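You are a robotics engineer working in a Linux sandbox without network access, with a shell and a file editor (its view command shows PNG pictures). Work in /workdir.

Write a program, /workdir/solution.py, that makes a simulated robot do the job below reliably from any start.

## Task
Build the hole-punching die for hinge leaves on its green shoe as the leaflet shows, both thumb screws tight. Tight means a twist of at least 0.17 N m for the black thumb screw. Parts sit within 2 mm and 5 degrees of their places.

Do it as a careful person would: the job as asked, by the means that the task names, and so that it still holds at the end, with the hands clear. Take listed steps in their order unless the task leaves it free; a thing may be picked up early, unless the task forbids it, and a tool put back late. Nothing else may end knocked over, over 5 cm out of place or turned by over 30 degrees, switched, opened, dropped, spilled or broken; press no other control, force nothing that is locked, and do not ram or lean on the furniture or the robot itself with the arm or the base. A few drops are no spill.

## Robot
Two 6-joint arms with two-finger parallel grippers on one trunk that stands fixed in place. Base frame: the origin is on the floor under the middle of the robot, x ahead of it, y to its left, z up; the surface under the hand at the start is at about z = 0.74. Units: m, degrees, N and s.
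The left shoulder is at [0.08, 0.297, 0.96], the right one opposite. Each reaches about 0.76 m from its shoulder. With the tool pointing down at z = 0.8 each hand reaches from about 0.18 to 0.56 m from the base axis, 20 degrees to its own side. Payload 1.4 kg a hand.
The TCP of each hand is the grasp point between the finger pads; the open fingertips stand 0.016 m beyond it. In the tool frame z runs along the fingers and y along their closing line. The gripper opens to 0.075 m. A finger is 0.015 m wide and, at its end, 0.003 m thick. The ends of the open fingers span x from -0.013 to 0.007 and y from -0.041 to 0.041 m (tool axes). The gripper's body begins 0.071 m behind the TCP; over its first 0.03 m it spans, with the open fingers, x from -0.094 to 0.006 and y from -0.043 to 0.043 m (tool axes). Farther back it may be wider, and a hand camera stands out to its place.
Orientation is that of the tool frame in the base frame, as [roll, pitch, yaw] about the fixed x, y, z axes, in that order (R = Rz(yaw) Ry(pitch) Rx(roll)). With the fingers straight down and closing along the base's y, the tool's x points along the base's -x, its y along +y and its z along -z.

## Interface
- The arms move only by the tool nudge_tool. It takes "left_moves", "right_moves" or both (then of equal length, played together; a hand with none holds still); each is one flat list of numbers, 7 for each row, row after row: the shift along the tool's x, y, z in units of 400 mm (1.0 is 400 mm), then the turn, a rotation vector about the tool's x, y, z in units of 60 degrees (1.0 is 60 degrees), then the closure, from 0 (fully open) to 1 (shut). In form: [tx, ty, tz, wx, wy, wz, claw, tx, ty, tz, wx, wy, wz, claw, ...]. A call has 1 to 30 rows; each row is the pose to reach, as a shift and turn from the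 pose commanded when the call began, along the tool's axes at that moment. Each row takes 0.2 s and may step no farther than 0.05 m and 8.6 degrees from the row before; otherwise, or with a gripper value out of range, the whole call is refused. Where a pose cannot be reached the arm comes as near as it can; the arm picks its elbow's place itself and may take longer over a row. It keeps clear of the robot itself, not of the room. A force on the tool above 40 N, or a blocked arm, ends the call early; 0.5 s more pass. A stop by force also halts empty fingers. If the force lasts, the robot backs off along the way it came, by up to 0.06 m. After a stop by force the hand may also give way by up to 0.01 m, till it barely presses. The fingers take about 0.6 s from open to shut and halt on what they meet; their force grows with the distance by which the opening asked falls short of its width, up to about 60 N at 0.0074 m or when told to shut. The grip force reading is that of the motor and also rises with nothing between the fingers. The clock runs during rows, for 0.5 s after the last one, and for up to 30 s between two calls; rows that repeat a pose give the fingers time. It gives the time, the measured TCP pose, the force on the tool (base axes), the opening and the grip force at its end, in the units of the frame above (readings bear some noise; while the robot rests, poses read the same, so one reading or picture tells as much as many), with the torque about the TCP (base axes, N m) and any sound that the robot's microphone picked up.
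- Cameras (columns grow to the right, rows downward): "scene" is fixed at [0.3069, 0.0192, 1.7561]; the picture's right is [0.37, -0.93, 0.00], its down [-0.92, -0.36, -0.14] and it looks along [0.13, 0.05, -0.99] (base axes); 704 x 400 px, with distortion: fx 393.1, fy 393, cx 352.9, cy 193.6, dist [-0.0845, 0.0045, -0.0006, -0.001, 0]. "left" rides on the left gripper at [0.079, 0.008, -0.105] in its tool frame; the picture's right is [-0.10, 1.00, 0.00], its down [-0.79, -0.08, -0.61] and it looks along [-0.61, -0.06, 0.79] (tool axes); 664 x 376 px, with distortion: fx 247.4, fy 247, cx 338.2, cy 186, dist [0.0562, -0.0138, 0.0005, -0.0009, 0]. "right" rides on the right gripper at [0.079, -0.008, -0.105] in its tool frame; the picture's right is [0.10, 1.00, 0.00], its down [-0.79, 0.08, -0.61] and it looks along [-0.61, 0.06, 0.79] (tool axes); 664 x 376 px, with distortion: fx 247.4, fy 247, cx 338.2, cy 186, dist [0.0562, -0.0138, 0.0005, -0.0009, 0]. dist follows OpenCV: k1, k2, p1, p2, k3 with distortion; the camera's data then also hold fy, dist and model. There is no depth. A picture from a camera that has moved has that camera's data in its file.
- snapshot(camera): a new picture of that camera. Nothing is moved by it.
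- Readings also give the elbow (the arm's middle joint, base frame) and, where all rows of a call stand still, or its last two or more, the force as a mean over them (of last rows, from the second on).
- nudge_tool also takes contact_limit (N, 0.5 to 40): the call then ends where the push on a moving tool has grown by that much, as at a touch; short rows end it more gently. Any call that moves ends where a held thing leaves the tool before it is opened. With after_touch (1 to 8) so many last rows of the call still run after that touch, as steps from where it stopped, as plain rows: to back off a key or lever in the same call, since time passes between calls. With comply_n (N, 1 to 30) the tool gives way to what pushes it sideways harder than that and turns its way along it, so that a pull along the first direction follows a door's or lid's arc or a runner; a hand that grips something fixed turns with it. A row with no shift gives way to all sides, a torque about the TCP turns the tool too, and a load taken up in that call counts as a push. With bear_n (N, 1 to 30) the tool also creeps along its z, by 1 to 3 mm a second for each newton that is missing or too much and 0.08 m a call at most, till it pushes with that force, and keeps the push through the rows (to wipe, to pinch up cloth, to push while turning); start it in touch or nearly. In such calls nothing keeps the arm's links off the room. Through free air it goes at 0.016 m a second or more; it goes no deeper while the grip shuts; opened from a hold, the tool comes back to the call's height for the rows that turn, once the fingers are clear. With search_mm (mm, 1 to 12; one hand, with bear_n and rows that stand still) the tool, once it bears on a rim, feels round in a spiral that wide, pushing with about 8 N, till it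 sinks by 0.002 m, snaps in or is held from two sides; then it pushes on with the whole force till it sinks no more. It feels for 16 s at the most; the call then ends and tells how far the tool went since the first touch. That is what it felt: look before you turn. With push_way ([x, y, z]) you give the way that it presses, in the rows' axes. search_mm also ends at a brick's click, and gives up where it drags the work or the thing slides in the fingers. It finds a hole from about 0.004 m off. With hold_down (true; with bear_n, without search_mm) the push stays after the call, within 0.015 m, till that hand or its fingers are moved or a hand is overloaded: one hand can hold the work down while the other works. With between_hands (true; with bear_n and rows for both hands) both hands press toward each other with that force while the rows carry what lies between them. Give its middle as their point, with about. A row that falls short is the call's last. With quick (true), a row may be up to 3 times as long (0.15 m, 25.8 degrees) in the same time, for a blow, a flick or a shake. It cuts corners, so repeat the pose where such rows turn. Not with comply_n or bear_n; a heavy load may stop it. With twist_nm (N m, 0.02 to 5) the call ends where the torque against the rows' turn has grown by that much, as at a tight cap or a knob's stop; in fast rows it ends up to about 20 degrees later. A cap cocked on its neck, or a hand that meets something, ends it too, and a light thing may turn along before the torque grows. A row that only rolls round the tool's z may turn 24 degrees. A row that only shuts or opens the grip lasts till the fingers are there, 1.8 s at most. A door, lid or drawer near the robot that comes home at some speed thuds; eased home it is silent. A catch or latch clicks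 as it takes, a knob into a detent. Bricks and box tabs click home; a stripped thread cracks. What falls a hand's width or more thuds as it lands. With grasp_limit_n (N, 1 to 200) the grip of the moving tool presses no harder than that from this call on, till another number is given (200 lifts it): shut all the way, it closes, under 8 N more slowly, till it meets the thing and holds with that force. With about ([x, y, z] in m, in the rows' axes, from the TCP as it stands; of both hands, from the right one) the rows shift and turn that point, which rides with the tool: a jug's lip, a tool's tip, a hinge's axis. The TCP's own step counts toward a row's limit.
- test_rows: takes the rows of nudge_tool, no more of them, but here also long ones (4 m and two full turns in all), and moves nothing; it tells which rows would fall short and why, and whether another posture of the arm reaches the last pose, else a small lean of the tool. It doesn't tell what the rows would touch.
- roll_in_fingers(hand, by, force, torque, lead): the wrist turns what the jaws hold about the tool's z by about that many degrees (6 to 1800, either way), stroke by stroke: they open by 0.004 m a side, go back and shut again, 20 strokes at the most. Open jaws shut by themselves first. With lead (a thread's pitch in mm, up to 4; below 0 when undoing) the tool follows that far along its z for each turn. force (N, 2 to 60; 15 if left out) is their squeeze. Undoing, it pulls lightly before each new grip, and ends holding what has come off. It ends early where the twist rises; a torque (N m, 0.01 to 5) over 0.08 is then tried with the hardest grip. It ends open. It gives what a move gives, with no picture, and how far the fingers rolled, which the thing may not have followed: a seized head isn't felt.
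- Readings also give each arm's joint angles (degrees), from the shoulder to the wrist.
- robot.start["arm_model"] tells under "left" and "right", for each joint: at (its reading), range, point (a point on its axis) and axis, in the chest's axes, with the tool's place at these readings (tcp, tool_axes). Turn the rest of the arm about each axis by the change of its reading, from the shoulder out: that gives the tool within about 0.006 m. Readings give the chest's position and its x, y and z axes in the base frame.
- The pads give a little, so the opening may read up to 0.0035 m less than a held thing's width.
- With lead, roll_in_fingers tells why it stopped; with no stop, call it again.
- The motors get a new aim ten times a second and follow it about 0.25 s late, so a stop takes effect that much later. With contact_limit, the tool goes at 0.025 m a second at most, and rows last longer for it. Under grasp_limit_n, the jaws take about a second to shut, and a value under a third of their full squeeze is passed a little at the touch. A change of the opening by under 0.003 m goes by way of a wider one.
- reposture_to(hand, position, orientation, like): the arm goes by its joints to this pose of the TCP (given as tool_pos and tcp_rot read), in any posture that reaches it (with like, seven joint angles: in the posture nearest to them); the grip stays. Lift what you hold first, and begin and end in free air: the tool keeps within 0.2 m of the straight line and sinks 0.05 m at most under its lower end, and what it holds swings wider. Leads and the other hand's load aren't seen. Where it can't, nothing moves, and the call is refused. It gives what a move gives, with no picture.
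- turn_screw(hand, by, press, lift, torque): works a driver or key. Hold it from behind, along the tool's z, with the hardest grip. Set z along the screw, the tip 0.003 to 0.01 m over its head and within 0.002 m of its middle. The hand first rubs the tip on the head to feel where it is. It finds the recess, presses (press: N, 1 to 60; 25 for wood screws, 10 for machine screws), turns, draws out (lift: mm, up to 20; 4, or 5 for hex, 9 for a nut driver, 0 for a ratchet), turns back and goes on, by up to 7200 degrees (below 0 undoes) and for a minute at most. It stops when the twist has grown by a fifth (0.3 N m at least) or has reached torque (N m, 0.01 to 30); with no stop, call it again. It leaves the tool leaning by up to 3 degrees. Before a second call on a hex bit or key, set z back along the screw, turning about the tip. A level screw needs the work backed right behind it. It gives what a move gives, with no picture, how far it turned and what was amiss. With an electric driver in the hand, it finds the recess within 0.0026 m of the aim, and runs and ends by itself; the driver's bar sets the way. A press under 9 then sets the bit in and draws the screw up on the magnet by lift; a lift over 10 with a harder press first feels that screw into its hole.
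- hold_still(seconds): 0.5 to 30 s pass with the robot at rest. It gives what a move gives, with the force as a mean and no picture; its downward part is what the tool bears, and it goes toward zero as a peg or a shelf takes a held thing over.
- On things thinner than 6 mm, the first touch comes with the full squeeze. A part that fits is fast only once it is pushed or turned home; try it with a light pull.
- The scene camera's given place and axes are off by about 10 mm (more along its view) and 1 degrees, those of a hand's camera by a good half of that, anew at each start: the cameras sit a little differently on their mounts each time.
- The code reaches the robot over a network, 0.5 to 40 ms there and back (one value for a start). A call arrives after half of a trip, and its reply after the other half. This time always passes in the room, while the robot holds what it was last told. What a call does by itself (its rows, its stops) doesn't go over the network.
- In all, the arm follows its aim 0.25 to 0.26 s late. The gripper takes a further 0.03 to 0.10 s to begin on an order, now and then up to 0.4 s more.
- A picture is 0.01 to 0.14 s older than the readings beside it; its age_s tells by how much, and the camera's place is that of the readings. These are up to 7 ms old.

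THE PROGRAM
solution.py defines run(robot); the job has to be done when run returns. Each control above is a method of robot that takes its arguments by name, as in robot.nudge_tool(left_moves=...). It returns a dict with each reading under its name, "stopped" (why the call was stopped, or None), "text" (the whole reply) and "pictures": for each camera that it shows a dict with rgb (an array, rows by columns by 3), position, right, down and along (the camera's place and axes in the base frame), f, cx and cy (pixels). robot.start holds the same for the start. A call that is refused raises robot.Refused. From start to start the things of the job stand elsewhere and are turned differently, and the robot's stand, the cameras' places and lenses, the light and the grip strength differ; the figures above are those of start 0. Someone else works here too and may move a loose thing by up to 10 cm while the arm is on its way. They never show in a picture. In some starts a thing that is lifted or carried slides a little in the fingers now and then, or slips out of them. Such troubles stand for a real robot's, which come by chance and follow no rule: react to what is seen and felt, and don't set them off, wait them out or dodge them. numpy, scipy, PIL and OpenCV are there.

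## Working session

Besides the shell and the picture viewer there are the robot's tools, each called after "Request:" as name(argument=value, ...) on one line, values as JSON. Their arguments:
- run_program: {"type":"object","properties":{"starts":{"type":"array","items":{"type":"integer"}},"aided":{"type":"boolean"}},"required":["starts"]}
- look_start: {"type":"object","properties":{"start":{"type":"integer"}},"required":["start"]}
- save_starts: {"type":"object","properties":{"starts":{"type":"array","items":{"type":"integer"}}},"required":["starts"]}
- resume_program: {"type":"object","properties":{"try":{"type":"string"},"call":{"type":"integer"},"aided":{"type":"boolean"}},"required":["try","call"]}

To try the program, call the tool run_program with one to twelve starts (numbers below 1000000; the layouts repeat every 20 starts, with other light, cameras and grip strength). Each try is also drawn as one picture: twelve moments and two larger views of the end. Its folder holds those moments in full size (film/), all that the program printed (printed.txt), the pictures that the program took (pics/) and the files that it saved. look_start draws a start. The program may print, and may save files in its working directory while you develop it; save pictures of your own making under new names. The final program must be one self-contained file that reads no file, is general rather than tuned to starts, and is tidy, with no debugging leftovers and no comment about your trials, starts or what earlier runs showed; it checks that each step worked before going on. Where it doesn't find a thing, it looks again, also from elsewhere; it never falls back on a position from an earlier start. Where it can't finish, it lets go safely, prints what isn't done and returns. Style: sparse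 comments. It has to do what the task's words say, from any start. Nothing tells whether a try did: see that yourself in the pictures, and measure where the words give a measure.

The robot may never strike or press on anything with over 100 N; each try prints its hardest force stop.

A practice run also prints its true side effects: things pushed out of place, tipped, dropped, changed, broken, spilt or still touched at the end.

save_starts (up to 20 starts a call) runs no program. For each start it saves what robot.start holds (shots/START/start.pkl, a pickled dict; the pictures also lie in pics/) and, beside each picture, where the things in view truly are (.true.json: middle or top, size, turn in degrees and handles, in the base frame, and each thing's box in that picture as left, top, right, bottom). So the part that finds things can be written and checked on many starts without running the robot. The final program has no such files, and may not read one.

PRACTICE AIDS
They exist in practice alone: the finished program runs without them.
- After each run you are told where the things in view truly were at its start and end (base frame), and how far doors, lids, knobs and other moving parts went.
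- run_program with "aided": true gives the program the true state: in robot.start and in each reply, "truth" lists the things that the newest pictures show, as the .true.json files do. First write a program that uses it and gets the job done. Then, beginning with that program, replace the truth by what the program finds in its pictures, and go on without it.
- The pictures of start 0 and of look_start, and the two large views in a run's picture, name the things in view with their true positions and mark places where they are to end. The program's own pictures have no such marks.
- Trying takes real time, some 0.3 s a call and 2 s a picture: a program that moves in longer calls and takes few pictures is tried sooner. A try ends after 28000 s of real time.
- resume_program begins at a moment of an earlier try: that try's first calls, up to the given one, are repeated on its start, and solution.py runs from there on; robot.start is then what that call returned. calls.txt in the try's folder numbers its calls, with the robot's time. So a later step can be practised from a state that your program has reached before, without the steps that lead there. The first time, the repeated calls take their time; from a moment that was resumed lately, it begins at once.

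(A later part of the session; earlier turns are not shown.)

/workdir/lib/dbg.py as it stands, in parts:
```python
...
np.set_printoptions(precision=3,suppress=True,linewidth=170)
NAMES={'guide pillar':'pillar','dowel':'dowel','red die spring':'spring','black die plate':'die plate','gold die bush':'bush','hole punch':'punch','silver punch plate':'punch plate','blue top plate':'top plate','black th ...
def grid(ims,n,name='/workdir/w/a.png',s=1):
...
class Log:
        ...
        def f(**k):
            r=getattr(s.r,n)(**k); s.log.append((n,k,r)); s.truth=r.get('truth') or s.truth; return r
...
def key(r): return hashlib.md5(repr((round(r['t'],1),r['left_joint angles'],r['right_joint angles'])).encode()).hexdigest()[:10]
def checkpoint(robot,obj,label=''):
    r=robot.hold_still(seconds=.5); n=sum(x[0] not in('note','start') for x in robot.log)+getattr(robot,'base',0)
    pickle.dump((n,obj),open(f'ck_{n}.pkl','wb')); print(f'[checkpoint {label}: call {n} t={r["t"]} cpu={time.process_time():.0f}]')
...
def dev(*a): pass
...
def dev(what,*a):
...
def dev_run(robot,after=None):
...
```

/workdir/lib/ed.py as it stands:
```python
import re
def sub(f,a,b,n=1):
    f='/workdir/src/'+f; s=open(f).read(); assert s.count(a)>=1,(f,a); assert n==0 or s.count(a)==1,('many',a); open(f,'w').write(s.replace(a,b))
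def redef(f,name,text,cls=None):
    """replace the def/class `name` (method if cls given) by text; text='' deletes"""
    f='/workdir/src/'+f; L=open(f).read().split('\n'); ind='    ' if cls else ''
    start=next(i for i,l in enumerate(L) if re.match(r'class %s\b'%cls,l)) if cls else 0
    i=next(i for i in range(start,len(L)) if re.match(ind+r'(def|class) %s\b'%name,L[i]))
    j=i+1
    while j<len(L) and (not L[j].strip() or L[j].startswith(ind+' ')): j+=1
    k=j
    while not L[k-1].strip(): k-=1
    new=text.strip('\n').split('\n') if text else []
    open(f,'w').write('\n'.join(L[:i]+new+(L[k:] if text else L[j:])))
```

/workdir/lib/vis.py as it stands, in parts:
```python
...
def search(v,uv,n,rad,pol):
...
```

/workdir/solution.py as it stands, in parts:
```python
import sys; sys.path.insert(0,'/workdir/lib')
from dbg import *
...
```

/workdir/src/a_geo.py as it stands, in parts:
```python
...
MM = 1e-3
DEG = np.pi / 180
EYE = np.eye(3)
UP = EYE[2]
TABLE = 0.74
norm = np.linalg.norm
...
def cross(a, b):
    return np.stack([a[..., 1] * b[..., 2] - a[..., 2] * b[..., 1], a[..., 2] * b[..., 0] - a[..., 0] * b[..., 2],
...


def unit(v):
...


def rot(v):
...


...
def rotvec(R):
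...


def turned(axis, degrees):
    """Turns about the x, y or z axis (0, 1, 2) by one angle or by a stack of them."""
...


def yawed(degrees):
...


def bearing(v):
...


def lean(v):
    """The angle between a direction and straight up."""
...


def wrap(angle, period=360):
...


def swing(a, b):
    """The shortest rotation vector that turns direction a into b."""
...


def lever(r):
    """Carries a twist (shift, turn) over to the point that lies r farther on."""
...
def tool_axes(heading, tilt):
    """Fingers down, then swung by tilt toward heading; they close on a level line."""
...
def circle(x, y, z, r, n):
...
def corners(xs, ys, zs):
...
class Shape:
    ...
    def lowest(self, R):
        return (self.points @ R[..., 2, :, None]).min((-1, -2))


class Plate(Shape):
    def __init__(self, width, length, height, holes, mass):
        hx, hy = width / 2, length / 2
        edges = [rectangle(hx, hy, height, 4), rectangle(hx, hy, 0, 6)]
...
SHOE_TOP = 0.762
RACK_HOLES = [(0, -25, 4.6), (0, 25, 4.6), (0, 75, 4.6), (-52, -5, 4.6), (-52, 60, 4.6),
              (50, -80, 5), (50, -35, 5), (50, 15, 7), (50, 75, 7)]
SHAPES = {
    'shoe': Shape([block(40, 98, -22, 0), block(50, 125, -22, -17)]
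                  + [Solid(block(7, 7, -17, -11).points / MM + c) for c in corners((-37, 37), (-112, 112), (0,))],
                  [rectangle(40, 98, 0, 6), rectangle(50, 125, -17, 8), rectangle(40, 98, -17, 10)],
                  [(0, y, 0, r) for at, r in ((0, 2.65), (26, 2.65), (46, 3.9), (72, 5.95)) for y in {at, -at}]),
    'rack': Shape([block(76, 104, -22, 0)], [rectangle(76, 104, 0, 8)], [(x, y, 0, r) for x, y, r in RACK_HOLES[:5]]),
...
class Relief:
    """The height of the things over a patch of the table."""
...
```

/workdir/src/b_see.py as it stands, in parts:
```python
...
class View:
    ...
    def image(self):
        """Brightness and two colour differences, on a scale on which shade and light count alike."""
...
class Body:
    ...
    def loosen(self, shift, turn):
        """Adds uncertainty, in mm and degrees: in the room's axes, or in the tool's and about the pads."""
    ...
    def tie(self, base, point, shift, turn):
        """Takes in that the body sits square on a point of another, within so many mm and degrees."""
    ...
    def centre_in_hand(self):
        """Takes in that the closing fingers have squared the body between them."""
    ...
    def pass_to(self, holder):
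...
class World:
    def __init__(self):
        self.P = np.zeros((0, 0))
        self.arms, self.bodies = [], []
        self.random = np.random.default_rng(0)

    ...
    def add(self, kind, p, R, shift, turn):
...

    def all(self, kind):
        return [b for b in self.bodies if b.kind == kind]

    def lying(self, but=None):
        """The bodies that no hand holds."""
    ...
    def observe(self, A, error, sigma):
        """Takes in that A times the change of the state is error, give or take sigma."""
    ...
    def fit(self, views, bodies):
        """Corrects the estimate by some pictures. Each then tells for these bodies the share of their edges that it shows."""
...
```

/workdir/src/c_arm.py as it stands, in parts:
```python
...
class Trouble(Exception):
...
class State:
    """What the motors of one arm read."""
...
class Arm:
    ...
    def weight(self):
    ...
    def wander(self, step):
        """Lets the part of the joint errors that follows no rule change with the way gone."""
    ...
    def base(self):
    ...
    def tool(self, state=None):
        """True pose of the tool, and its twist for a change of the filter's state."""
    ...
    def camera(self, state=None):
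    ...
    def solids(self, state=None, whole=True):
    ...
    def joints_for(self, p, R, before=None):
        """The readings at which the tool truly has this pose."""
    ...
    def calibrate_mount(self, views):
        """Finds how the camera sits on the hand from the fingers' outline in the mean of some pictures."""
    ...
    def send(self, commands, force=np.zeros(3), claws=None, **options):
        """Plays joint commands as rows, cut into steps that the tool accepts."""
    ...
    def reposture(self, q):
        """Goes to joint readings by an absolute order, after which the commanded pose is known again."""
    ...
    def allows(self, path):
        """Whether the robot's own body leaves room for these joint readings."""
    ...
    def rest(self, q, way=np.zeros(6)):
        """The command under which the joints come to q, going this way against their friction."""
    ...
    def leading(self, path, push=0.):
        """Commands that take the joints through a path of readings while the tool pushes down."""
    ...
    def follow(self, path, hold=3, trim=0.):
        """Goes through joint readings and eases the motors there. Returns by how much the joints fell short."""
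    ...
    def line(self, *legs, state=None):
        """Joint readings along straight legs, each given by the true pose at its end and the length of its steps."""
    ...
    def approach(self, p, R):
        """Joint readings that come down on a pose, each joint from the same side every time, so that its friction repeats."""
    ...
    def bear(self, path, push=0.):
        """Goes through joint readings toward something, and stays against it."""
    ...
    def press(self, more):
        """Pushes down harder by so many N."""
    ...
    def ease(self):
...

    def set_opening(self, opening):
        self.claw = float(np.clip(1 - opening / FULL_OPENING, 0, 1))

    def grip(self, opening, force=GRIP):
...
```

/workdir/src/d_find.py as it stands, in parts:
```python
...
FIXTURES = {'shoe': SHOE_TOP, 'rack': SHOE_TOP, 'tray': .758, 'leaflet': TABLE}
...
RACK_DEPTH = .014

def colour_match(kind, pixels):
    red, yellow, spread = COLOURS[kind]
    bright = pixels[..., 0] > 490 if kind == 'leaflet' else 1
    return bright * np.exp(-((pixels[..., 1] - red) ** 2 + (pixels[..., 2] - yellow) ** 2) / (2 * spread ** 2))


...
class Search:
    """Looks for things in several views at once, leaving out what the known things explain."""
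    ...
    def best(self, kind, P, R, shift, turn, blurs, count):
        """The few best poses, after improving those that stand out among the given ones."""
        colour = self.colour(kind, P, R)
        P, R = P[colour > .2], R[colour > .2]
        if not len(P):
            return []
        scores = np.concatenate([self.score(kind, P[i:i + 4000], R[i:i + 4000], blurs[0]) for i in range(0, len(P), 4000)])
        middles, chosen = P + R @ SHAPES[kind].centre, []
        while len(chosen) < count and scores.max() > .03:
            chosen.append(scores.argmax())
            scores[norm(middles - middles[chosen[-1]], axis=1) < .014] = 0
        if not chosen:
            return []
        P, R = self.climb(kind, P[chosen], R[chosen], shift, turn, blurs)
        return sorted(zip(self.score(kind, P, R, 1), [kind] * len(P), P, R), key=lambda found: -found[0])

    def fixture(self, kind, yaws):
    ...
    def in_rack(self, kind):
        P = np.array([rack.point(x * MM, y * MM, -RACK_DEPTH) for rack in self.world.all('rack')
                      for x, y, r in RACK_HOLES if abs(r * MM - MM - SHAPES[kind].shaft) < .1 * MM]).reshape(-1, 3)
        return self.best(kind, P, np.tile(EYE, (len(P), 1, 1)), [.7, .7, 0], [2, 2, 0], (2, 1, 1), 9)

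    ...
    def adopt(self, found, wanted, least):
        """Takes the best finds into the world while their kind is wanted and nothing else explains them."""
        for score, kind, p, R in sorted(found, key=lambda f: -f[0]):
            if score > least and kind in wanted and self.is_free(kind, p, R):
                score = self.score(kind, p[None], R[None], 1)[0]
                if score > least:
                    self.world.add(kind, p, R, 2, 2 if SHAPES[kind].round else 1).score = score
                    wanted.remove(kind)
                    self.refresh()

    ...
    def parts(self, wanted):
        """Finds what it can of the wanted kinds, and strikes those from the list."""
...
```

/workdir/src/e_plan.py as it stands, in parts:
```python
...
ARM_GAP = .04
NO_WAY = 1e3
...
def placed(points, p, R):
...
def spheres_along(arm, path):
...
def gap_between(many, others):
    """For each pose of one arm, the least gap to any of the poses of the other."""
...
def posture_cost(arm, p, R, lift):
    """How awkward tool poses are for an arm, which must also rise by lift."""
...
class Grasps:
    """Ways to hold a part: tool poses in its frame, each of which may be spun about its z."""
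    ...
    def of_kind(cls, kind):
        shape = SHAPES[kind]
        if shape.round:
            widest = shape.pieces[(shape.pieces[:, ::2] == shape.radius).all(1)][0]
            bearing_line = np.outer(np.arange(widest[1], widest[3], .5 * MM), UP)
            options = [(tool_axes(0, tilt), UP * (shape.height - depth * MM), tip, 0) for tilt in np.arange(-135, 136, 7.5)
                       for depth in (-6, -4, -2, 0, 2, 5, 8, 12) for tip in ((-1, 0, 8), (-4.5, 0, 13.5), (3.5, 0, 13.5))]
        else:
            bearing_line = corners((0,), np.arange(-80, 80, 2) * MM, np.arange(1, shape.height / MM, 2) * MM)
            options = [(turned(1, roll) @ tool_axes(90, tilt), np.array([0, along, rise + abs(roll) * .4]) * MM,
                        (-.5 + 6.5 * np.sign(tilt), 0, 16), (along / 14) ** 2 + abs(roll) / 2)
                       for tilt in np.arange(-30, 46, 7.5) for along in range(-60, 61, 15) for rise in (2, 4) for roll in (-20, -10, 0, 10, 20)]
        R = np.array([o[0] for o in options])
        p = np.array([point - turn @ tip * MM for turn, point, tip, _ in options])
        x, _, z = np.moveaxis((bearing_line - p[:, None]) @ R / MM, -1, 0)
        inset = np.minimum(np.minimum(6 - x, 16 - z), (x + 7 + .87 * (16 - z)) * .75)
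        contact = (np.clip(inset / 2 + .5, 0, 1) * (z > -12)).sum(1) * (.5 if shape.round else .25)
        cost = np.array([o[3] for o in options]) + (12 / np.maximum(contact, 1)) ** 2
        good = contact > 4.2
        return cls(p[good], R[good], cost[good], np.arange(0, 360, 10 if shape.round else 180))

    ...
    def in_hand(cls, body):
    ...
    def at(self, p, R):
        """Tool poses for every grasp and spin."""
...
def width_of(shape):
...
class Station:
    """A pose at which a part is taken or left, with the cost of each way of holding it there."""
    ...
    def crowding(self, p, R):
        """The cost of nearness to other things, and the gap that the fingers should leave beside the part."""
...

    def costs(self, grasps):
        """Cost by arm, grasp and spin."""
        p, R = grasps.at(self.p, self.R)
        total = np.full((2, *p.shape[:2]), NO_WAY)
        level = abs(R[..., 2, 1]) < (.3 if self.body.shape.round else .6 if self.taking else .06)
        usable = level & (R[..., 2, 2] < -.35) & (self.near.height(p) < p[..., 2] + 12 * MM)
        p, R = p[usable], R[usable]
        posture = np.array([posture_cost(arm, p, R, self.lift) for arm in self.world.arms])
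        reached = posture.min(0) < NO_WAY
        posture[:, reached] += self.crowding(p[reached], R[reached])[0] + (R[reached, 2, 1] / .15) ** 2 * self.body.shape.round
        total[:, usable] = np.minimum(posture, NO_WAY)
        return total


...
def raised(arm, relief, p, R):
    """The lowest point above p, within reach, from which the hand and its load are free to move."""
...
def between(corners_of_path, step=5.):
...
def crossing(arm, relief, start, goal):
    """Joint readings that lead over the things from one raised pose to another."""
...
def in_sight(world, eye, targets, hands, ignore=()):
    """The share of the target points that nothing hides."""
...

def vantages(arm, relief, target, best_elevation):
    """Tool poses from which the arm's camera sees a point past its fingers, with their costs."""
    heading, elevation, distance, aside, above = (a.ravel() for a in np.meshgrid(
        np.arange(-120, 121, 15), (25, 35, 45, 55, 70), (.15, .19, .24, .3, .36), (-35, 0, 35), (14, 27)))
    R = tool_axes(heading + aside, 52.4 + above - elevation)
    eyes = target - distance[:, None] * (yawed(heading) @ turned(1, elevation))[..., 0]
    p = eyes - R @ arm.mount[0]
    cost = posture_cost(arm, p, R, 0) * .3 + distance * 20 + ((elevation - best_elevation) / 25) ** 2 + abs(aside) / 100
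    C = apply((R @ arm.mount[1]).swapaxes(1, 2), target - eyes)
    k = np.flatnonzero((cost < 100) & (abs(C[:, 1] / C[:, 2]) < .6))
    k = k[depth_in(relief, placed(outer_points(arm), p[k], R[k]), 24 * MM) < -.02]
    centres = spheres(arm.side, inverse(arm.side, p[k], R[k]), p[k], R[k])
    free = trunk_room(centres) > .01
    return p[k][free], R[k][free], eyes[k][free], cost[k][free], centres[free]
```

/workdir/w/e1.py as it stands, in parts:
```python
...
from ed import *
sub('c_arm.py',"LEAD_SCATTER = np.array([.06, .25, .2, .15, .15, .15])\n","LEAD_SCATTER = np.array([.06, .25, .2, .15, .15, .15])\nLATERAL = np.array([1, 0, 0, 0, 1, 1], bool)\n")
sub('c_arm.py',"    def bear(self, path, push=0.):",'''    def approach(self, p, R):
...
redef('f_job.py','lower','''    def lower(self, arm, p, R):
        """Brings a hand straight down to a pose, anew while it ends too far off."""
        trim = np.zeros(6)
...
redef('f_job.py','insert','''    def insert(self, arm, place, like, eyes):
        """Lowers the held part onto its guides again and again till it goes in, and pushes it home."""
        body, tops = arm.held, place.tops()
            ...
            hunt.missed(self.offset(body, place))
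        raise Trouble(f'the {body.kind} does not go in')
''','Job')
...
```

View /workdir/w/a.png

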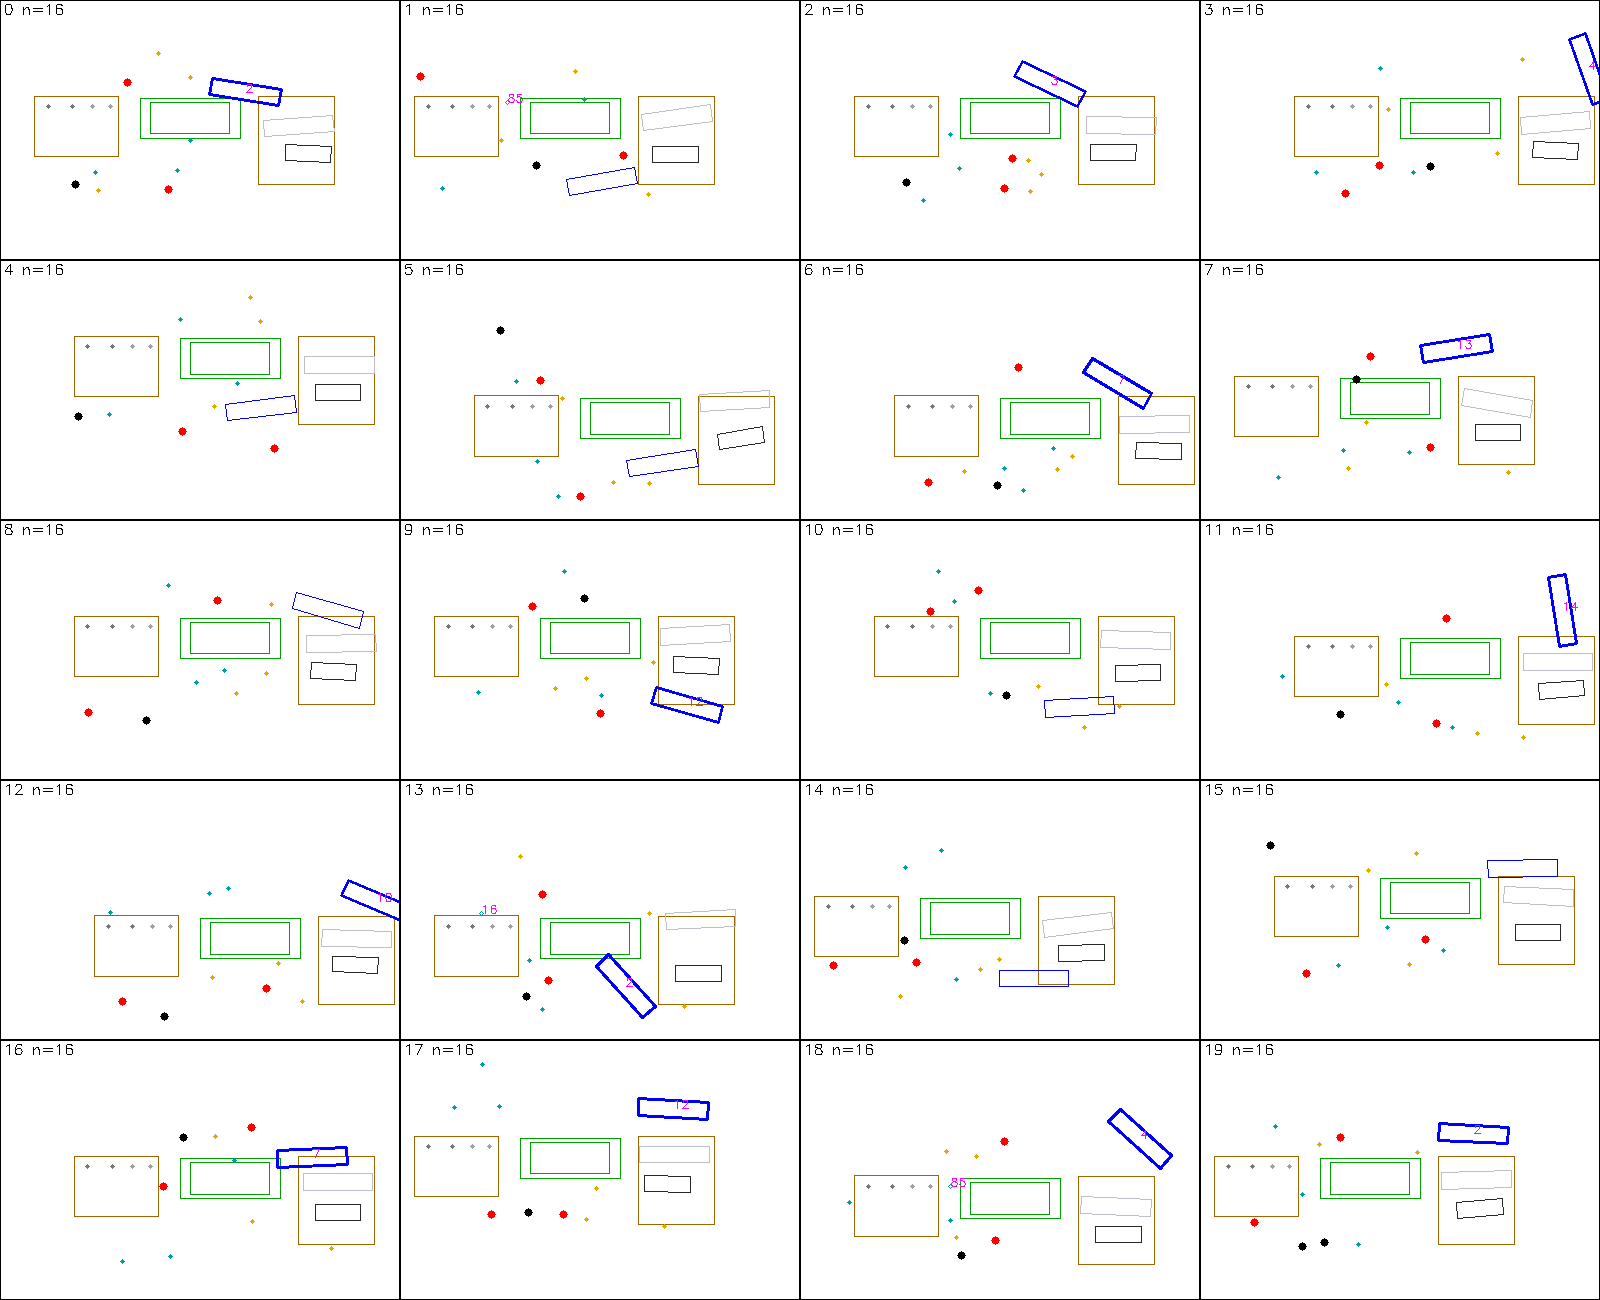

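```bash
cd /workdir; cp -r src w/src_019; cat > src/f_job.py <<'EOF'


# ---------------------------------------------------------------- the job

# Kind, its places along the shoe (mm), the height of its foot there (mm), and the kind that guides it in.
STEPS = [('dowel', (46, -46), -17, 'shoe'), ('die plate', (0,), 0, 'dowel'), ('bush', (0, 26, -26), 0, 'die plate'),
         ('pillar', (72, -72), -17, 'shoe'), ('spring', (72, -72), 0, 'pillar'), ('punch plate', (0,), 46, 'pillar'),
         ('punch', (0, 26, -26), 23.3, 'punch plate'), ('top plate', (0,), 56, 'pillar'), ('screw', (46, -46), 56, 'top plate')]
# Poses of the left hand (point, heading, tilt); the right hand's are their mirror images.
PARK = ((.27, .40, .98), 10, 0)
SURVEY = [((.27, .37, .95), 5, -12), ((.46, .38, .93), 0, 0), ((.41, .20, .95), 40, 0), ((.45, .12, .93), -20, 0),
          ((.36, .22, .95), -60, 0), ((.30, .10, .95), -20, -12)]
PATCHES = corners((.66, .27, .47), (.42, .21, 0, -.21, -.42), (TABLE,))
SEEN = .3
HOP = 10


def mirrored(arm, pose, shift=0):
    point, heading, tilt = pose
    return (np.array(point) + shift) * [1, arm.side, 1], tool_axes(heading * arm.side, tilt)


class Place:
    """Where a part can rest: on a point of a base, to which it sinks from the top of its guides."""

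    def __init__(self, base, point, turn=EYE, guides=()):
        self.base, self.point, self.turn, self.guides = base, np.array(point), turn, guides

    def home(self):
        return self.base.point(*self.point), self.base.R @ self.turn

    def tops(self):
        p = self.home()[0]
        return np.array([g.point(z=g.shape.height) if g.shape.round else g.point(*self.point[:2], g.shape.height)
                         for g in self.guides] or [p])

    def entry(self):
        tops = self.tops()
        if len(tops) == 2:
            return np.r_[tops[:, :2].mean(0), tops[:, 2].max()], yawed(wrap(bearing(tops[0] - tops[1]) - 90, 180))
        return tops[0], self.home()[1]

    def station(self, body):
        p, R = self.home()
        return Station(body.world, body, p, R, self.entry()[0][2] - p[2] + .015, False)

    def offset(self, body):
        """Shift and yaw of a part from the entry."""
        (p, R, _), (top, turn) = body.pose(), self.entry()
        return np.r_[(p - top)[:2], wrap(bearing(R[:, 0]) - bearing(turn[:, 0]), 180) * DEG * (not body.shape.round)]


def stands_for(body):
    """Places where a part can be put down for a while: on the tray, in the rack or on a clear spot of the table."""
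    world, shape = body.world, body.shape
    relief = Relief(world.lying(but=body))
    shoe, rack, tray = (world.all(kind)[0] for kind in ('shoe', 'rack', 'tray'))
    if not shape.round:
        places = [Place(tray, (x * MM, 0, 0)) for x in range(-80, 81, 20)]
        return [s for s in places if relief.height(placed(shape.lines[:, :3], *s.home()), .015).max() < tray.p[2] + 3 * MM]
    places = [Place(rack, hole, guides=[rack]) for hole in holes_for(shape)]
    places = [s for s in places if relief.height(s.home()[0], .012) < rack.p[2] + 3 * MM]
    turns = [EYE] * (shape.even and shape.radius > shape.height / 5)
    if lean(body.pose()[1][:, 2]) > 30 or body.holder:
        turns += list(yawed(np.arange(0, 180 if shape.even else 360, 45)) @ turned(1, shape.lying))
    spots = corners(np.arange(.26, .6, .02), np.arange(-.4, .41, .02), (TABLE,))
    spots = spots[relief.height(spots, shape.reach + .025) < TABLE + MM]
    for _ in range(4):
        if len(spots):
            spot = spots[np.hypot(spots[:, 0] - .4, abs(spots[:, 1]) - .18).argmin()]
            spots = spots[norm(spots - spot, axis=1) > .11]
            places += [Place(shoe, (spot + shape.resting(R) - shoe.p) @ shoe.R, R) for R in turns]
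    return places


class Hunt:
    """Guesses at how far a hole lies from where it is seen (shift and yaw). Each miss rules some of them out."""

    def __init__(self, random, span):
        self.span = span
        self.guesses = random.normal(size=(300, 3)) * [.7 * MM, .7 * MM, .4 * DEG * (span > 0)]
        self.weights = np.ones(300)
        self.aim = np.zeros(3)

    def distance(self, a, b):
        d = abs(a - b)
        return np.hypot(d[..., 0] + self.span * d[..., 2], d[..., 1])

    def chance(self, offset):
        return np.exp(-(self.distance(offset[..., None, :], self.guesses) / MM) ** 3)

    def missed(self, offset):
        self.weights *= 1 - .8 * self.chance(offset)
        self.aim = self.guesses[(self.chance(self.guesses) @ self.weights).argmax()]


def carrying(body, p, R, like):
    """The tool pose near the orientation like that brings the held body to a pose."""
    if body.shape.round:
        turn = rot(swing(like @ body.R[:, 2], R[:, 2])) @ like
    else:
        turn = R @ yawed(180 * ((like @ body.R)[:, 1] @ R[:, 1] < 0)) @ body.R.T
    return p - turn @ body.p, turn


class Job:
    def __init__(self, robot):
        self.robot, self.world = robot, World()
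        self.arms = [Arm(robot, self.world, name) for name in ('left', 'right')]
        self.grasps = {kind: Grasps.of_kind(kind) for kind, *_ in STEPS}
        self.shoe = None
        self.traces = []
        self.setbacks = 0

    def other(self, arm):
        return self.arms[arm is self.arms[0]]

    # Going about

    def relief(self, floor=.04):
        return Relief(self.world.lying(), floor=TABLE + floor)

    def regain(self, arm):
        """Lifts an arm whose commanded pose is not known, and gives it a known one."""
        if arm.adrift:
            p, R, _ = arm.tool()
            top = raised(arm, self.relief(), p, R)
            if top[2] > p[2] + .005:
                arm.follow(arm.line((top, R, .015)), 0)
            arm.reposture(arm.rest(arm.state.q))

    def route(self, arm, p, R):
        relief, (p0, R0, _) = self.relief(), arm.tool()
        start, goal = (raised(arm, relief, p0, R0), R0), (raised(arm, relief, p, R), R)
        return arm.line((*start, .02)) + crossing(arm, relief, start, goal) + arm.line((p, R, .02), state=arm.joints_for(*goal))

    def gap(self, arm, path):
        other = self.other(arm)
        return gap_between(spheres_along(arm, path), spheres_along(other, [other.state.q])).min()

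    def travel(self, arm, p, R, onward=()):
        """Takes a hand over the things to a pose, with the other arm out of its way there and onward."""
        self.regain(arm)
        path = self.route(arm, p, R)
        if self.gap(arm, path + list(onward)) < ARM_GAP:
            self.park(self.other(arm))
        arm.follow(path, 2)

    def park(self, arm):
        self.regain(arm)
        arm.follow(self.route(arm, *mirrored(arm, PARK)), 0)

    def rise(self, arm):
        p, R, _ = arm.tool()
        arm.follow(arm.line((raised(arm, self.relief(), p, R), R, .012)), 2)

    def lower(self, arm, p, R):
        """Brings a hand straight down to a pose, anew while it ends too far off."""
        trim = np.zeros(6)
        for _ in range(4):
            trim = trim + .7 * arm.follow(arm.approach(p, R), 2, trim).clip(-.6, .6)
            miss = arm.tool()[0] - p
            dev('print', '   lower', miss / MM)  # DEV
            if norm(miss[:2]) < 2 * MM and -2 * MM < miss[2] < 1.2 * MM:
                return

    # Seeing

    def look(self, arms, focus=None):
        """Takes in a picture from each of these hands. Returns the best share seen of the focus, which is fitted last."""
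        views = [arm.look() for arm in arms]
        for view in views:
            self.world.fit([view], [b for b in self.world.bodies if b is not focus])
        if focus:
            self.world.fit(views, [focus])
        dev('views', views, focus)  # DEV
        return max(view.shares.get(focus, 0) for view in views)

    def sweep(self, shift):
        """Pictures of the whole table from both hands."""
        views = []
        for arm in self.arms:
            own = []
            for pose in SURVEY:
                arm.follow(between([arm.state.q, arm.joints_for(*mirrored(arm, pose, shift)).q], 6.5), 2)
                own.append(arm.look())
            arm.follow(between([arm.state.q, arm.joints_for(*mirrored(arm, PARK)).q], 6.5), 0)
            arm.calibrate_mount(own)
            views += own
        return sorted(views, key=lambda view: -colour_match('shoe', view.image[:int(view.gripper_row):4, ::4]).sum())

    def survey(self):
        for arm in self.arms:
            arm.reposture(arm.joints_for(*mirrored(arm, PARK)).q)
        for shift in ((0, 0, 0), (-.03, .04, .03), (-.01, -.03, .05)):
            views = self.sweep(np.array(shift))
            if self.find_fixture('shoe', views, np.arange(-30, 31, 6)):
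                yaw = bearing(self.world.all('shoe')[0].R[:, 0])
                if all([self.find_fixture(kind, views, yaws) for kind, yaws in
                        (('rack', [yaw]), ('tray', [yaw]), ('leaflet', np.arange(-28, 29, 4)))]):
                    break
        else:
            raise Trouble('the shoe, the rack, the tray and the leaflet are not all to be seen')
        self.shoe = self.world.all('shoe')[0]
        self.find_parts(Search(self.world, views))
        self.seek()

    def find_fixture(self, kind, views, yaws):
        """The shoe, which sets the frame, is first sought in single views, as the arms' errors are not yet known."""
        first = kind == 'shoe'
        for chosen in [[view] for view in views[:3]] if first else [views]:
            found = [] if self.world.all(kind) else Search(self.world, chosen).fixture(kind, yaws)
            dev('print', kind, [f[0] for f in found[:2]])  # DEV
            if found and found[0][0] > .15:
                self.world.add(kind, *found[0][2:], *(([25, 25, .01], [.01, .01, 3]) if first else ([2, 2, .3], .3)))
                self.refit(views)
        return bool(self.world.all(kind))

    def refit(self, views):
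        for view in views:
            view.arm.wander(np.full(6, 10.))
            self.world.fit([view], self.world.bodies)
        for arm in self.arms:
            arm.wander(np.full(6, 10.))

    def missing(self):
        return [kind for kind, places, *_ in STEPS for _ in places[len(self.world.all(kind)):]]

    def find_parts(self, search):
        known = len(self.world.bodies)
        search.parts(self.missing())
        if len(self.world.bodies) > known:
            self.refit(search.views)
        for body in self.world.bodies[known:]:
            shares = sorted(view.shares.get(body, 0) for view in search.views)
            dev('print', ' found', body, body.score, shares[-3:])  # DEV
            if shares[-1] < SEEN:
                self.world.doubt(body)
            else:
                self.settle(body)
        dev('views', search.views, None)  # DEV

    def seek(self, kind=None):
        """Looks from nearby for the missing parts, or for one of a kind: where any was lost, then all over the table."""
        traces, self.traces = self.traces, []
        for middle, count in [(trace, 4) for trace in traces] + [(patch, 2) for patch in PATCHES]:
            if not any(kind in (k, None) for k in self.missing()):
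                return
            dev('print', 'SEEK', self.missing(), middle)  # DEV
            views = self.peer(middle, count)
            self.refit(views)
            self.find_parts(Search(self.world, views, middle, (.14, .15)))

    def peer(self, target, count):
        """Pictures of a patch from several sides."""
        options = [(arm, *option) for arm in self.arms for option in zip(*vantages(arm, self.relief(.08), target, 55, .26)[:4])]
        ways = np.array([unit(eye - target) for *_, eye, _ in options])
        cost = np.array([cost + 2 * (1 - in_sight(self.world, eye, target[None] + .02 * UP, [])) if cost < 5 else cost + 2
                         for *_, eye, cost in options])
        views = []
        for _ in range(min(3 * count, len(options))):
            k = cost.argmin()
            arm, p, R = options[k][:3]
            cost += 4 * np.exp(8 * (ways @ ways[k] - 1))
            if len(views) < count and arm.allows([arm.joints_for(p, R).q]):
                self.travel(arm, p, R)
                views.append(arm.look())
        return views

    def settle(self, body):
        """Takes in that a round part stands in the rack, or stands or lies on what is under it."""
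        shape = body.shape
        if not shape.round:
            return
        for rack in self.world.all('rack'):
            for hole in holes_for(shape):
                if lean(body.R[:, 2]) < 20 and norm((rack.point(*hole) - body.p) * [1, 1, .5]) < 5 * MM:
                    body.loosen([.5, .5, 3], .5)
                    return body.tie(rack, hole, [.8, .8, .2], 4)
        middle = body.point(*shape.centre)
        floor = Relief([b for b in self.world.lying() if not b.shape.round], middle, (.02, .02), MM).height(middle)
        for angle in (0, shape.lying, 180):
            height = floor + (turned(1, angle) @ shape.centre + shape.resting(turned(1, angle)))[2]
            if abs(lean(body.R[:, 2]) - angle) < 9 and abs(middle[2] - height) < 4 * MM:
                body.loosen([.5, .5, 2], 2)
                body.rest_at(height, angle)

    def watch(self, worker, targets, path):
        """Brings the other hand to where its camera sees the work from the side. Tells whether there is such a place."""
        arm, target = self.other(worker), targets.mean(0)
        self.regain(arm)
        p, R, eyes, cost, centres = vantages(arm, self.relief(), target, 30, .15)
        own, now = worker.camera()[0] - target, arm.camera()
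        across = lambda eye: 3 * (unit(eye - target) @ unit(own)) ** 2
        hands = worker.solids(State(path[-1], worker.state.lag, worker.state.opening, np.zeros(3)))
        sight = lambda eye: in_sight(self.world, eye, targets, hands, [worker.held])
        C = (target - now[0]) @ now[1]
        if (norm(C) < .27 and abs(C[0]) < .8 * C[2] and -.6 < C[1] / C[2] < 0 and across(now[0]) < 1.3
                and self.gap(worker, path) > ARM_GAP and sight(now[0]) > .6 and not self.setbacks):
            return True
        cost = self.shaken(cost + across(eyes) + NO_WAY * (gap_between(centres, spheres_along(worker, path)) < ARM_GAP + .01))
        best = [k for k in np.argsort(cost)[:30] if cost[k] < NO_WAY]
        for k in sorted(best, key=lambda k: cost[k] + 6 * (1 - sight(eyes[k])))[:6]:
            try:
                route = self.route(arm, p[k], R[k])
            except Trouble:
                continue
            if self.gap(arm, route) > ARM_GAP and arm.allows(route[-1:]):
                arm.follow(route, 2)
                return True
        return False

    # Taking

    def take(self, body, arm, grasp):
        """Picks up a part with the tool at the given pose in the part's frame."""
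        pose = lambda: (body.point(*grasp[0]), body.R @ grasp[1])
        p, R = pose()
        opening = Station(self.world, body, body.p, body.R, 0, True).opening(p, R)
        arm.set_opening(opening)
        self.travel(arm, raised(arm, self.relief(), p, R), R, [arm.joints_for(p, R).q])
        body.loosen([1.5, 1.5, .1], [.1, .1, 1])
        if self.look([arm], body) < SEEN:
            self.lose(body, f'the {body.kind} is not where it was')
        self.lower(arm, *pose())
        self.look([arm], body)
        arm.grip(0)
        dev('print', '   grip', arm.state.opening / MM)  # DEV
        if not arm.spans(body):
            arm.grip(max(opening, arm.state.opening + 6 * MM))
            self.rise(arm)
            self.lose(body, f'the fingers missed the {body.kind}')
        body.pass_to(arm)
        arm.held = body
        body.centre_in_hand()

    def lose(self, body, why):
        self.traces.append(body.point(*body.shape.centre) * [1, 1, 0] + (TABLE + .01) * UP)
        self.world.doubt(body)
        raise Trouble(why)

    def check_load(self, arm):
        body = arm.held
        if not arm.spans(body):
            body.pass_to(None)
            arm.held = None
            self.lose(body, f'the {body.kind} slipped out of the fingers')

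    # Putting

    def sight_load(self, arm, eyes, shift, turn):
        """Finds how the part lies in the fingers, allowing for more and more of a slide."""
        self.check_load(arm)
        for scale in (1, 3):
            arm.held.loosen([shift * scale, .1, shift * scale], [.2, turn * scale, .2])
            if self.look(eyes, arm.held) > SEEN + .1:
                return

    def put(self, arm, place):
        """Sets the held part into a place and lets go. Returns the hands that see it."""
        body = arm.held
        for _ in range(2):
            like = self.attitude(arm, place)
            top, turn = place.entry()
            hover = carrying(body, top + .015 * UP, turn, like)
            onward = [arm.joints_for(*pose).q for pose in (hover, carrying(body, *place.home(), like))]
            self.travel(arm, *hover, onward)
            ring = circle(0, 0, 0, .008, 6)[:, :3] + 2 * MM * UP
            eyes = [arm] + [self.other(arm)] * self.watch(arm, (place.tops()[:, None] + ring).reshape(-1, 3), onward[::-1])
            self.sight_load(arm, eyes, 2, 4)
            p, R = carrying(body, *place.home(), like)
            if norm(p - arm.tool(State(onward[1], arm.state.lag, 0, arm.weight()))[0]) < 5 * MM:
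                break
        if place.guides:
            self.insert(arm, place, like, eyes)
        else:
            arm.bear(arm.approach(*carrying(body, top - 2.5 * MM * UP, turn, like)))
            arm.ease()
        self.check_load(arm)
        self.let_go(arm)
        return eyes

    def insert(self, arm, place, like, eyes):
        """Lowers the held part onto its guides again and again till it goes in, and pushes it home."""
        body, tops = arm.held, place.tops()
        hunt, trim = Hunt(self.world.random, norm(tops[0] - tops[-1]) / 2), np.zeros(3)
        for _ in range(16):
            (top, turn), aim = place.entry(), hunt.aim + trim
            pose = lambda p, up: carrying(body, p + aim * [1, 1, 0] + up * UP, rot(aim * UP) @ turn, like)
            depth = lambda: top[2] - body.point()[2]
            arm.bear(arm.approach(*pose(top, -2.5 * MM)))
            landed = place.offset(body)
            dev('print', '   landed', landed / [MM, MM, DEG], depth() / MM, 'aim', hunt.aim / [MM, MM, DEG])  # DEV
            trim += .7 * (hunt.aim - landed)
            if depth() < 3.5 * MM and hunt.distance(landed, hunt.aim) > 1.8 * MM:
                continue
            arm.press(4 if body.shape.round else 2.5)
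            dev('print', '   pressed', place.offset(body) / [MM, MM, DEG], depth() / MM, arm.felt)  # DEV
            if depth() > 3.5 * MM:
                home = place.home()[0]
                arm.bear(arm.line((*pose(home, -3 * MM), 5 * MM)), 1.5)
                arm.press(7)
                dev('print', '   pushed', (body.point() - home) / MM, arm.felt)  # DEV
                if depth() > max(.75 * (top - home)[2], (top - home)[2] - 4 * MM):
                    return arm.ease()
            arm.ease()
            self.sight_load(arm, eyes, .5, 1.5)
            dev('print', '   seen', place.offset(body) / [MM, MM, DEG], depth() / MM)  # DEV
            hunt.missed(place.offset(body))
        self.rise(arm)
        raise Trouble(f'the {body.kind} does not go in')

    def let_go(self, arm):
        body = arm.held
        opening = Station(self.world, body, *body.pose()[:2], 0, False).opening(*arm.tool()[:2])
        body.pass_to(None)
        arm.held = None
        arm.grip(opening)
        self.rise(arm)

    def seat(self, arm, place):
        body = arm.held
        eyes = self.put(arm, place)
        if not body.shape.round and body.R[:, 1] @ self.shoe.R[:, 1] < 0:
            body.R = body.R @ yawed(180)
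        body.loosen(4, 4)
        body.tie(place.base, place.point, [.7, .7, 2], 1.5)
        share = self.look(eyes, body)
        miss = body.p - place.home()[0]
        dev('print', '   left at', miss / MM, lean(body.R[:, 2]))  # DEV
        if share < SEEN:
            self.lose(body, f'the {body.kind} is not in its place')
        if norm(miss[:2]) > 3 * MM or miss[2] > 2 * MM:
            raise Trouble(f'the {body.kind} is not home')
        body.tie(place.base, place.point, [.7, .7, .3], 1)
        body.seat = place

    def put_down(self, arm, place):
        body = arm.held
        eyes = self.put(arm, place)
        body.loosen(2, 3)
        if self.look(eyes, body) < SEEN:
            self.lose(body, f'the {body.kind} is not where it was put')
        self.settle(body)

    # Planning

    def shaken(self, cost):
        """After setbacks, chance has a say, so that another way is tried."""
        return cost + self.world.random.random(cost.shape) * min(self.setbacks, 3) * 1.5

    def attitude(self, arm, place):
        """The best orientation of the tool for leaving the held part at a place."""
        grasps = Grasps.in_hand(arm.held)
        cost = self.shaken(place.station(arm.held).costs(grasps)[self.arms.index(arm), 0])
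        p, R = (x[0] for x in grasps.at(*place.home()))
        for k in np.argsort(cost)[:12]:
            if cost[k] < NO_WAY and arm.allows([arm.joints_for(p[k], R[k]).q]):
                return R[k]
        raise Trouble(f'the hand finds no way to put the {arm.held.kind} down')

    def leaving(self, body, place, grasps):
        """Cost by arm and grasp of leaving a part at a place."""
        return place.station(body).costs(grasps).min(2) + grasps.cost

    def ways_on(self, body, seat):
        """Each stand with the cost by arm and grasp of leaving the part there, and of what then remains to do."""
        grasps = self.grasps[body.kind]
        onward = self.leaving(body, seat, grasps) if seat else 0
        ways = [(stand, self.leaving(body, stand, grasps)) for stand in stands_for(body)]
        return [(stand, cost, (cost + onward).min() + HOP) for stand, cost in ways]

    def fetch(self, bodies, seat):
        """Takes up the part that is easiest to bring to the seat, by way of a stand if need be. Returns the hand or None."""
        grasps = self.grasps[bodies[0].kind]
        taking = np.array([Station(self.world, body, body.p, body.R, .03, True).costs(grasps) for body in bodies])
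        onward = np.array([self.leaving(body, seat, grasps) if seat else np.full(taking.shape[1:3], NO_WAY) for body in bodies])
        cost = taking + onward[..., None]
        for k, body in enumerate(bodies):
            if taking[k].min() + HOP + 6 < min(cost.min(), NO_WAY):
                for _, there, remaining in self.ways_on(body, seat):
                    cost[k] = np.minimum(cost[k], taking[k] + there[..., None] + remaining)
        cost += self.shaken(np.zeros((len(bodies), 2, 1, cost.shape[3]))) + self.shaken(np.zeros((cost.shape[2], 1))) / 2
        for _ in range(30):
            k, a, i, j = np.unravel_index(cost.argmin(), cost.shape)
            if cost.min() >= NO_WAY:
                break
            body, arm, grasp = bodies[k], self.arms[a], (grasps.spins[j] @ grasps.p[i], grasps.spins[j] @ grasps.R[i])
            self.regain(arm)
            if arm.allows([arm.joints_for(body.point(*grasp[0]), body.R @ grasp[1]).q]):
                dev('print', 'TAKE', body, 'arm', a, 'cost', cost.min(), taking[k, a, i, j], 'tilt', lean(-(body.R @ grasp[1])[:, 2]))  # DEV
                self.take(body, arm, grasp)
                return arm
            cost[k, a, abs(grasps.R - grasps.R[i]).max((1, 2)) < .01, j] = NO_WAY
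        return None

    def deliver(self, arm, seat):
        """Brings the held part to the seat, or to a stand from which that is easier. Tells whether it is seated."""
        body, grasps, a = arm.held, Grasps.in_hand(arm.held), self.arms.index(arm)
        best = self.leaving(body, seat, grasps)[a, 0] + 4 * self.setbacks if seat else NO_WAY, seat
        if best[0] > HOP + 6:
            for stand, _, remaining in self.ways_on(body, seat):
                if remaining < best[0]:
                    best = min(best, (self.leaving(body, stand, grasps)[a, 0] + remaining, stand), key=lambda way: way[0])
        dev('print', ' PUT cost', best[0], best[1] is seat or best[1].home()[0], body)  # DEV
        if best[0] >= NO_WAY:
            raise Trouble(f'there is no place for the {body.kind} in the hand')
        (self.seat if best[1] is seat else self.put_down)(arm, best[1])
        return best[1] is seat

    def loose(self, kind=None):
        return [b for b in self.world.lying() if kind in (b.kind, None) and b.kind not in FIXTURES and not b.seat]

    def clear(self, bodies):
        """Moves aside what hems in these parts or, if there are none, the plate that may cover one."""
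        if bodies:
            gap = lambda other: min(solid.distance((b.point(*b.shape.centre) - other.p) @ other.R) for b in bodies for solid in other.shape.solids)
            hindering = sorted([b for b in self.loose() if b not in bodies and gap(b) < .05], key=gap)
        else:
            hindering = [b for b in self.loose() if not b.shape.round and lean(b.R[:, 2]) > 1]
        for body in hindering:
            spot = body.p.copy()
            arm = self.fetch([body], None)
            if arm:
                self.traces.append(spot)
                return self.deliver(arm, None)
        raise Trouble('it cannot be reached' if bodies else 'it is not to be seen')

    def advance(self, kind, seat):
        """Does one move toward filling a seat. Tells whether it is filled."""
        for arm in self.arms:
            if arm.held:
                self.check_load(arm)
                self.regain(arm)
                return self.deliver(arm, seat if arm.held.kind == kind else None)
        if self.traces or not self.loose(kind):
            self.seek(kind)
        bodies = self.loose(kind)
        in_the_way = [b for b in bodies if b.point(*b.shape.centre)[2] > SHOE_TOP and (abs(b.p - self.shoe.p)[:2] < [.04, .098]).all()]
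        if not bodies or not self.fetch(in_the_way or bodies, seat):
            self.clear(in_the_way or bodies)
        return False

    def persist(self, step):
        """Repeats a step till it tells that it is done, or has failed too often."""
        self.setbacks = 0
        for _ in range(24):
            try:
                if step():
                    return
            except (Trouble, self.robot.Refused) as trouble:
                dev('print', 'TROUBLE', trouble)  # DEV
                self.setbacks += 1
                if self.setbacks > 8:
                    raise Trouble(str(trouble))
        raise Trouble('no way was found')

    def seat_for(self, kind, y, height, guide):
        guides = self.world.all(guide)
        if SHAPES[kind].round and SHAPES[guide].round:
            guides = [g for g in guides if g.seat.point[1] == y * MM]
        return Place(self.shoe, np.array([0, y, height]) * MM, guides=guides)

    def build(self):
        if not self.shoe:
            self.survey()
            dev('checkpoint', self, 'survey')  # DEV
        for kind, places, height, guide in STEPS:
            for y in places:
                if not any(b.seat and b.seat.point[1] == y * MM for b in self.world.all(kind)):
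                    seat = self.seat_for(kind, y, height, guide)
                    self.persist(lambda: self.advance(kind, seat))
                    dev('checkpoint', self, f'{kind} {y}')  # DEV
        for screw in self.world.all('screw'):
            self.persist(lambda: self.tighten(screw))
EOF
cat > w/e2.py <<'EOF'
import sys; sys.path.insert(0,'/workdir/lib')
from ed import *
sub('a_geo.py','''        return (self.points @ R[..., 2, :, None]).min((-1, -2))
''','''        return (self.points @ R[..., 2, :, None]).min((-1, -2))

    def resting(self, R):
        """Where the origin lies when the middle is over a point on which the shape rests."""
        return -(R @ self.centre) * [1, 1, 0] - self.lowest(R)[..., None] * UP
''')
sub('d_find.py','''        shape = SHAPES[kind]
        offset = -(turns @ shape.centre) * [1, 1, 0] - np.outer(shape.lowest(turns), UP)
        return (places[:, None] + offset).reshape''','''        return (places[:, None] + SHAPES[kind].resting(turns)).reshape''')
sub('d_find.py','''def colour_match(''','''def holes_for(shape):
    """Where the foot of a part stands in each hole of the rack that takes it."""
    return [np.array([x * MM, y * MM, -RACK_DEPTH]) for x, y, r in RACK_HOLES if 0 < r * MM - shape.shaft < 1.1 * MM and shape.height > .03]


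def colour_match(''')
sub('d_find.py','''        P = np.array([rack.point(x * MM, y * MM, -RACK_DEPTH) for rack in self.world.all('rack')
                      for x, y, r in RACK_HOLES if abs(r * MM - MM - SHAPES[kind].shaft) < .1 * MM]).reshape(-1, 3)
''','''        P = np.array([rack.point(*hole) for rack in self.world.all('rack') for hole in holes_for(SHAPES[kind])])
        P = P[(abs(P[:, :2] - self.middle) < self.half).all(1)]
''')
sub('d_find.py','''        colour = self.colour(kind, P, R)
        P, R = P[colour > .2], R[colour > .2]
        if not len(P):
            return []
''','''        if len(P):
            colour = self.colour(kind, P, R)
            P, R = P[colour > .2], R[colour > .2]
        if not len(P):
            return []
''')
sub('d_find.py','''                if score > least:
                    self.world.add''','''                if score > least + .08 * sum(k == kind and norm(p - q) < .012 for k, q in self.world.doubts):
                    self.world.add''')
redef('b_see.py','rest_on','''    def rest_at(self, height, angle):
        """Takes in that the middle of a round body lies at this height, and that its axis leans by this angle."""
        p, R, A = self.pose()
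        r, axis = R @ self.shape.centre, R[:, 2]
        error = np.r_[height - (p + r)[2], swing(axis, yawed(bearing(axis)) @ turned(1, angle)[:, 2])]
        fixed = EYE[:2] if angle % 180 == 0 else unit(cross(UP, axis))[None]
        self.world.observe(np.vstack([lever(r)[2] @ A, fixed @ A[3:]]), np.r_[error[0], fixed @ error[1:]],
                           [.3 * MM] + [.3 * DEG] * len(fixed))
''','Body')
sub('b_see.py','''        self.arms, self.bodies = [], []
''','''        self.arms, self.bodies, self.doubts = [], [], []
''')
sub('b_see.py','''    def all(self, kind):''','''    def doubt(self, body):
        """Forgets a body; it takes more to believe in one at this place again."""
        self.bodies.remove(body)
        self.doubts.append((body.kind, body.p))

    def all(self, kind):''')
sub('c_arm.py','''    def set_opening(self, opening):''','''    def spans(self, body):
        return -4 * MM < self.state.opening - width_of(body.shape) < 2 * MM

    def set_opening(self, opening):''')
sub('e_plan.py','''    def costs(self, grasps):''','''    def opening(self, p, R):
        return width_of(self.body.shape) + 2 * self.crowding(p[None], R[None])[1][0]

    def costs(self, grasps):''')
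sub('e_plan.py','def vantages(arm, relief, target, best_elevation):','def vantages(arm, relief, target, best_elevation, best_distance):')
sub('e_plan.py','''    cost = posture_cost(arm, p, R, 0) * .3 + distance * 20 + ((elevation - best_elevation) / 25) ** 2 + abs(aside) / 100
''','''    cost = posture_cost(arm, p, R, 0) * .3 + abs(distance - best_distance) * 20 + abs(aside) / 100
    cost += ((elevation - best_elevation) / 25) ** 2
''')
EOF
python w/e2.py
cat > w/x1.py <<'EOF'
import sys; sys.path.insert(0,'/workdir/lib')
from dbg import *
def tighten(job,body):
    robot=job.robot; w=job.world; g=job.grasps['screw']; first=body is w.all('screw')[0]
    cost=Station(w,body,body.p-5*MM*UP,EYE,.02,True).costs(g)+g.cost[:,None]
    opts=[]
    for span in (12,9,6,4):
        win=np.max([np.roll(cost,-k,2) for k in range(span+1)],0)
        a,i,j=np.unravel_index(win.argmin(),win.shape); opts.append((win.min()+60/span,span,a,i,j)); print(span,win.min(),a,g.p[i],lean(-g.R[i][:,2]),j)
    _,span,a,i,j=min(opts); arm=job.arms[a]
    pose=lambda s,dz=0:(body.p+dz*UP+yawed(s)@g.p[i],yawed(s)@g.R[i])
    arc=lambda a,b,dz=0:arm.line(*[(*pose(s,dz),.05) for s in np.linspace(a,b,span*2+1)[1:]])
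    lo,hi=j*10,(j+span)*10
    arm.set_opening(.025+.014)
    job.travel(arm,*pose(hi,.02),[arm.joints_for(*pose(s)).q for s in (lo,hi,(lo+hi)/2)]); job.lower(arm,*pose(hi))
    tight=0
    for n in range(45):
        force=[10,10,15,20,30,45,60][tight] if first else [20,20,20][tight]
        arm.grip(0,force); op=arm.state.opening
        path=arc(hi,lo); cmds=arm.leading(path,3)[0]; r=arm.send(cmds+cmds[-1:]*3,3*UP)
        short=(rotvec(arm.tool()[1]@pose(lo)[1].T))/DEG
        print(n,'t',r['t'],'grip',force,op,r[arm.name+'_grasp_force'],'short',short.round(2),'dq',(arm.state.q-path[-1]).round(2),'pos',((arm.tool()[0]-pose(lo)[0])/MM).round(1),'F',arm.felt,'M',r[arm.name+'_torque'],[k for k in r if 'sound' in k or 'hear' in k], [l for l in r['text'].split('\n') if ':' not in l or 'sound' in l])
        arm.ease(); arm.grip(.025+.014)
        arm.follow(arc(lo,hi),2)
        body.loosen([.1,.1,.6],.2); job.look([arm],body); print('    z',((body.p-job.shoe.p)/MM).round(1))
        tight+=tight>0 or short[2]>1 or n*span>220
        if tight>(6 if first else 2): break
    job.rise(arm); return True
Job.tighten=tighten
def run(robot): dev_run(robot)
EOF
cp w/x1.py solution.py; python -c "import solution"
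```

```text
(no output)
```

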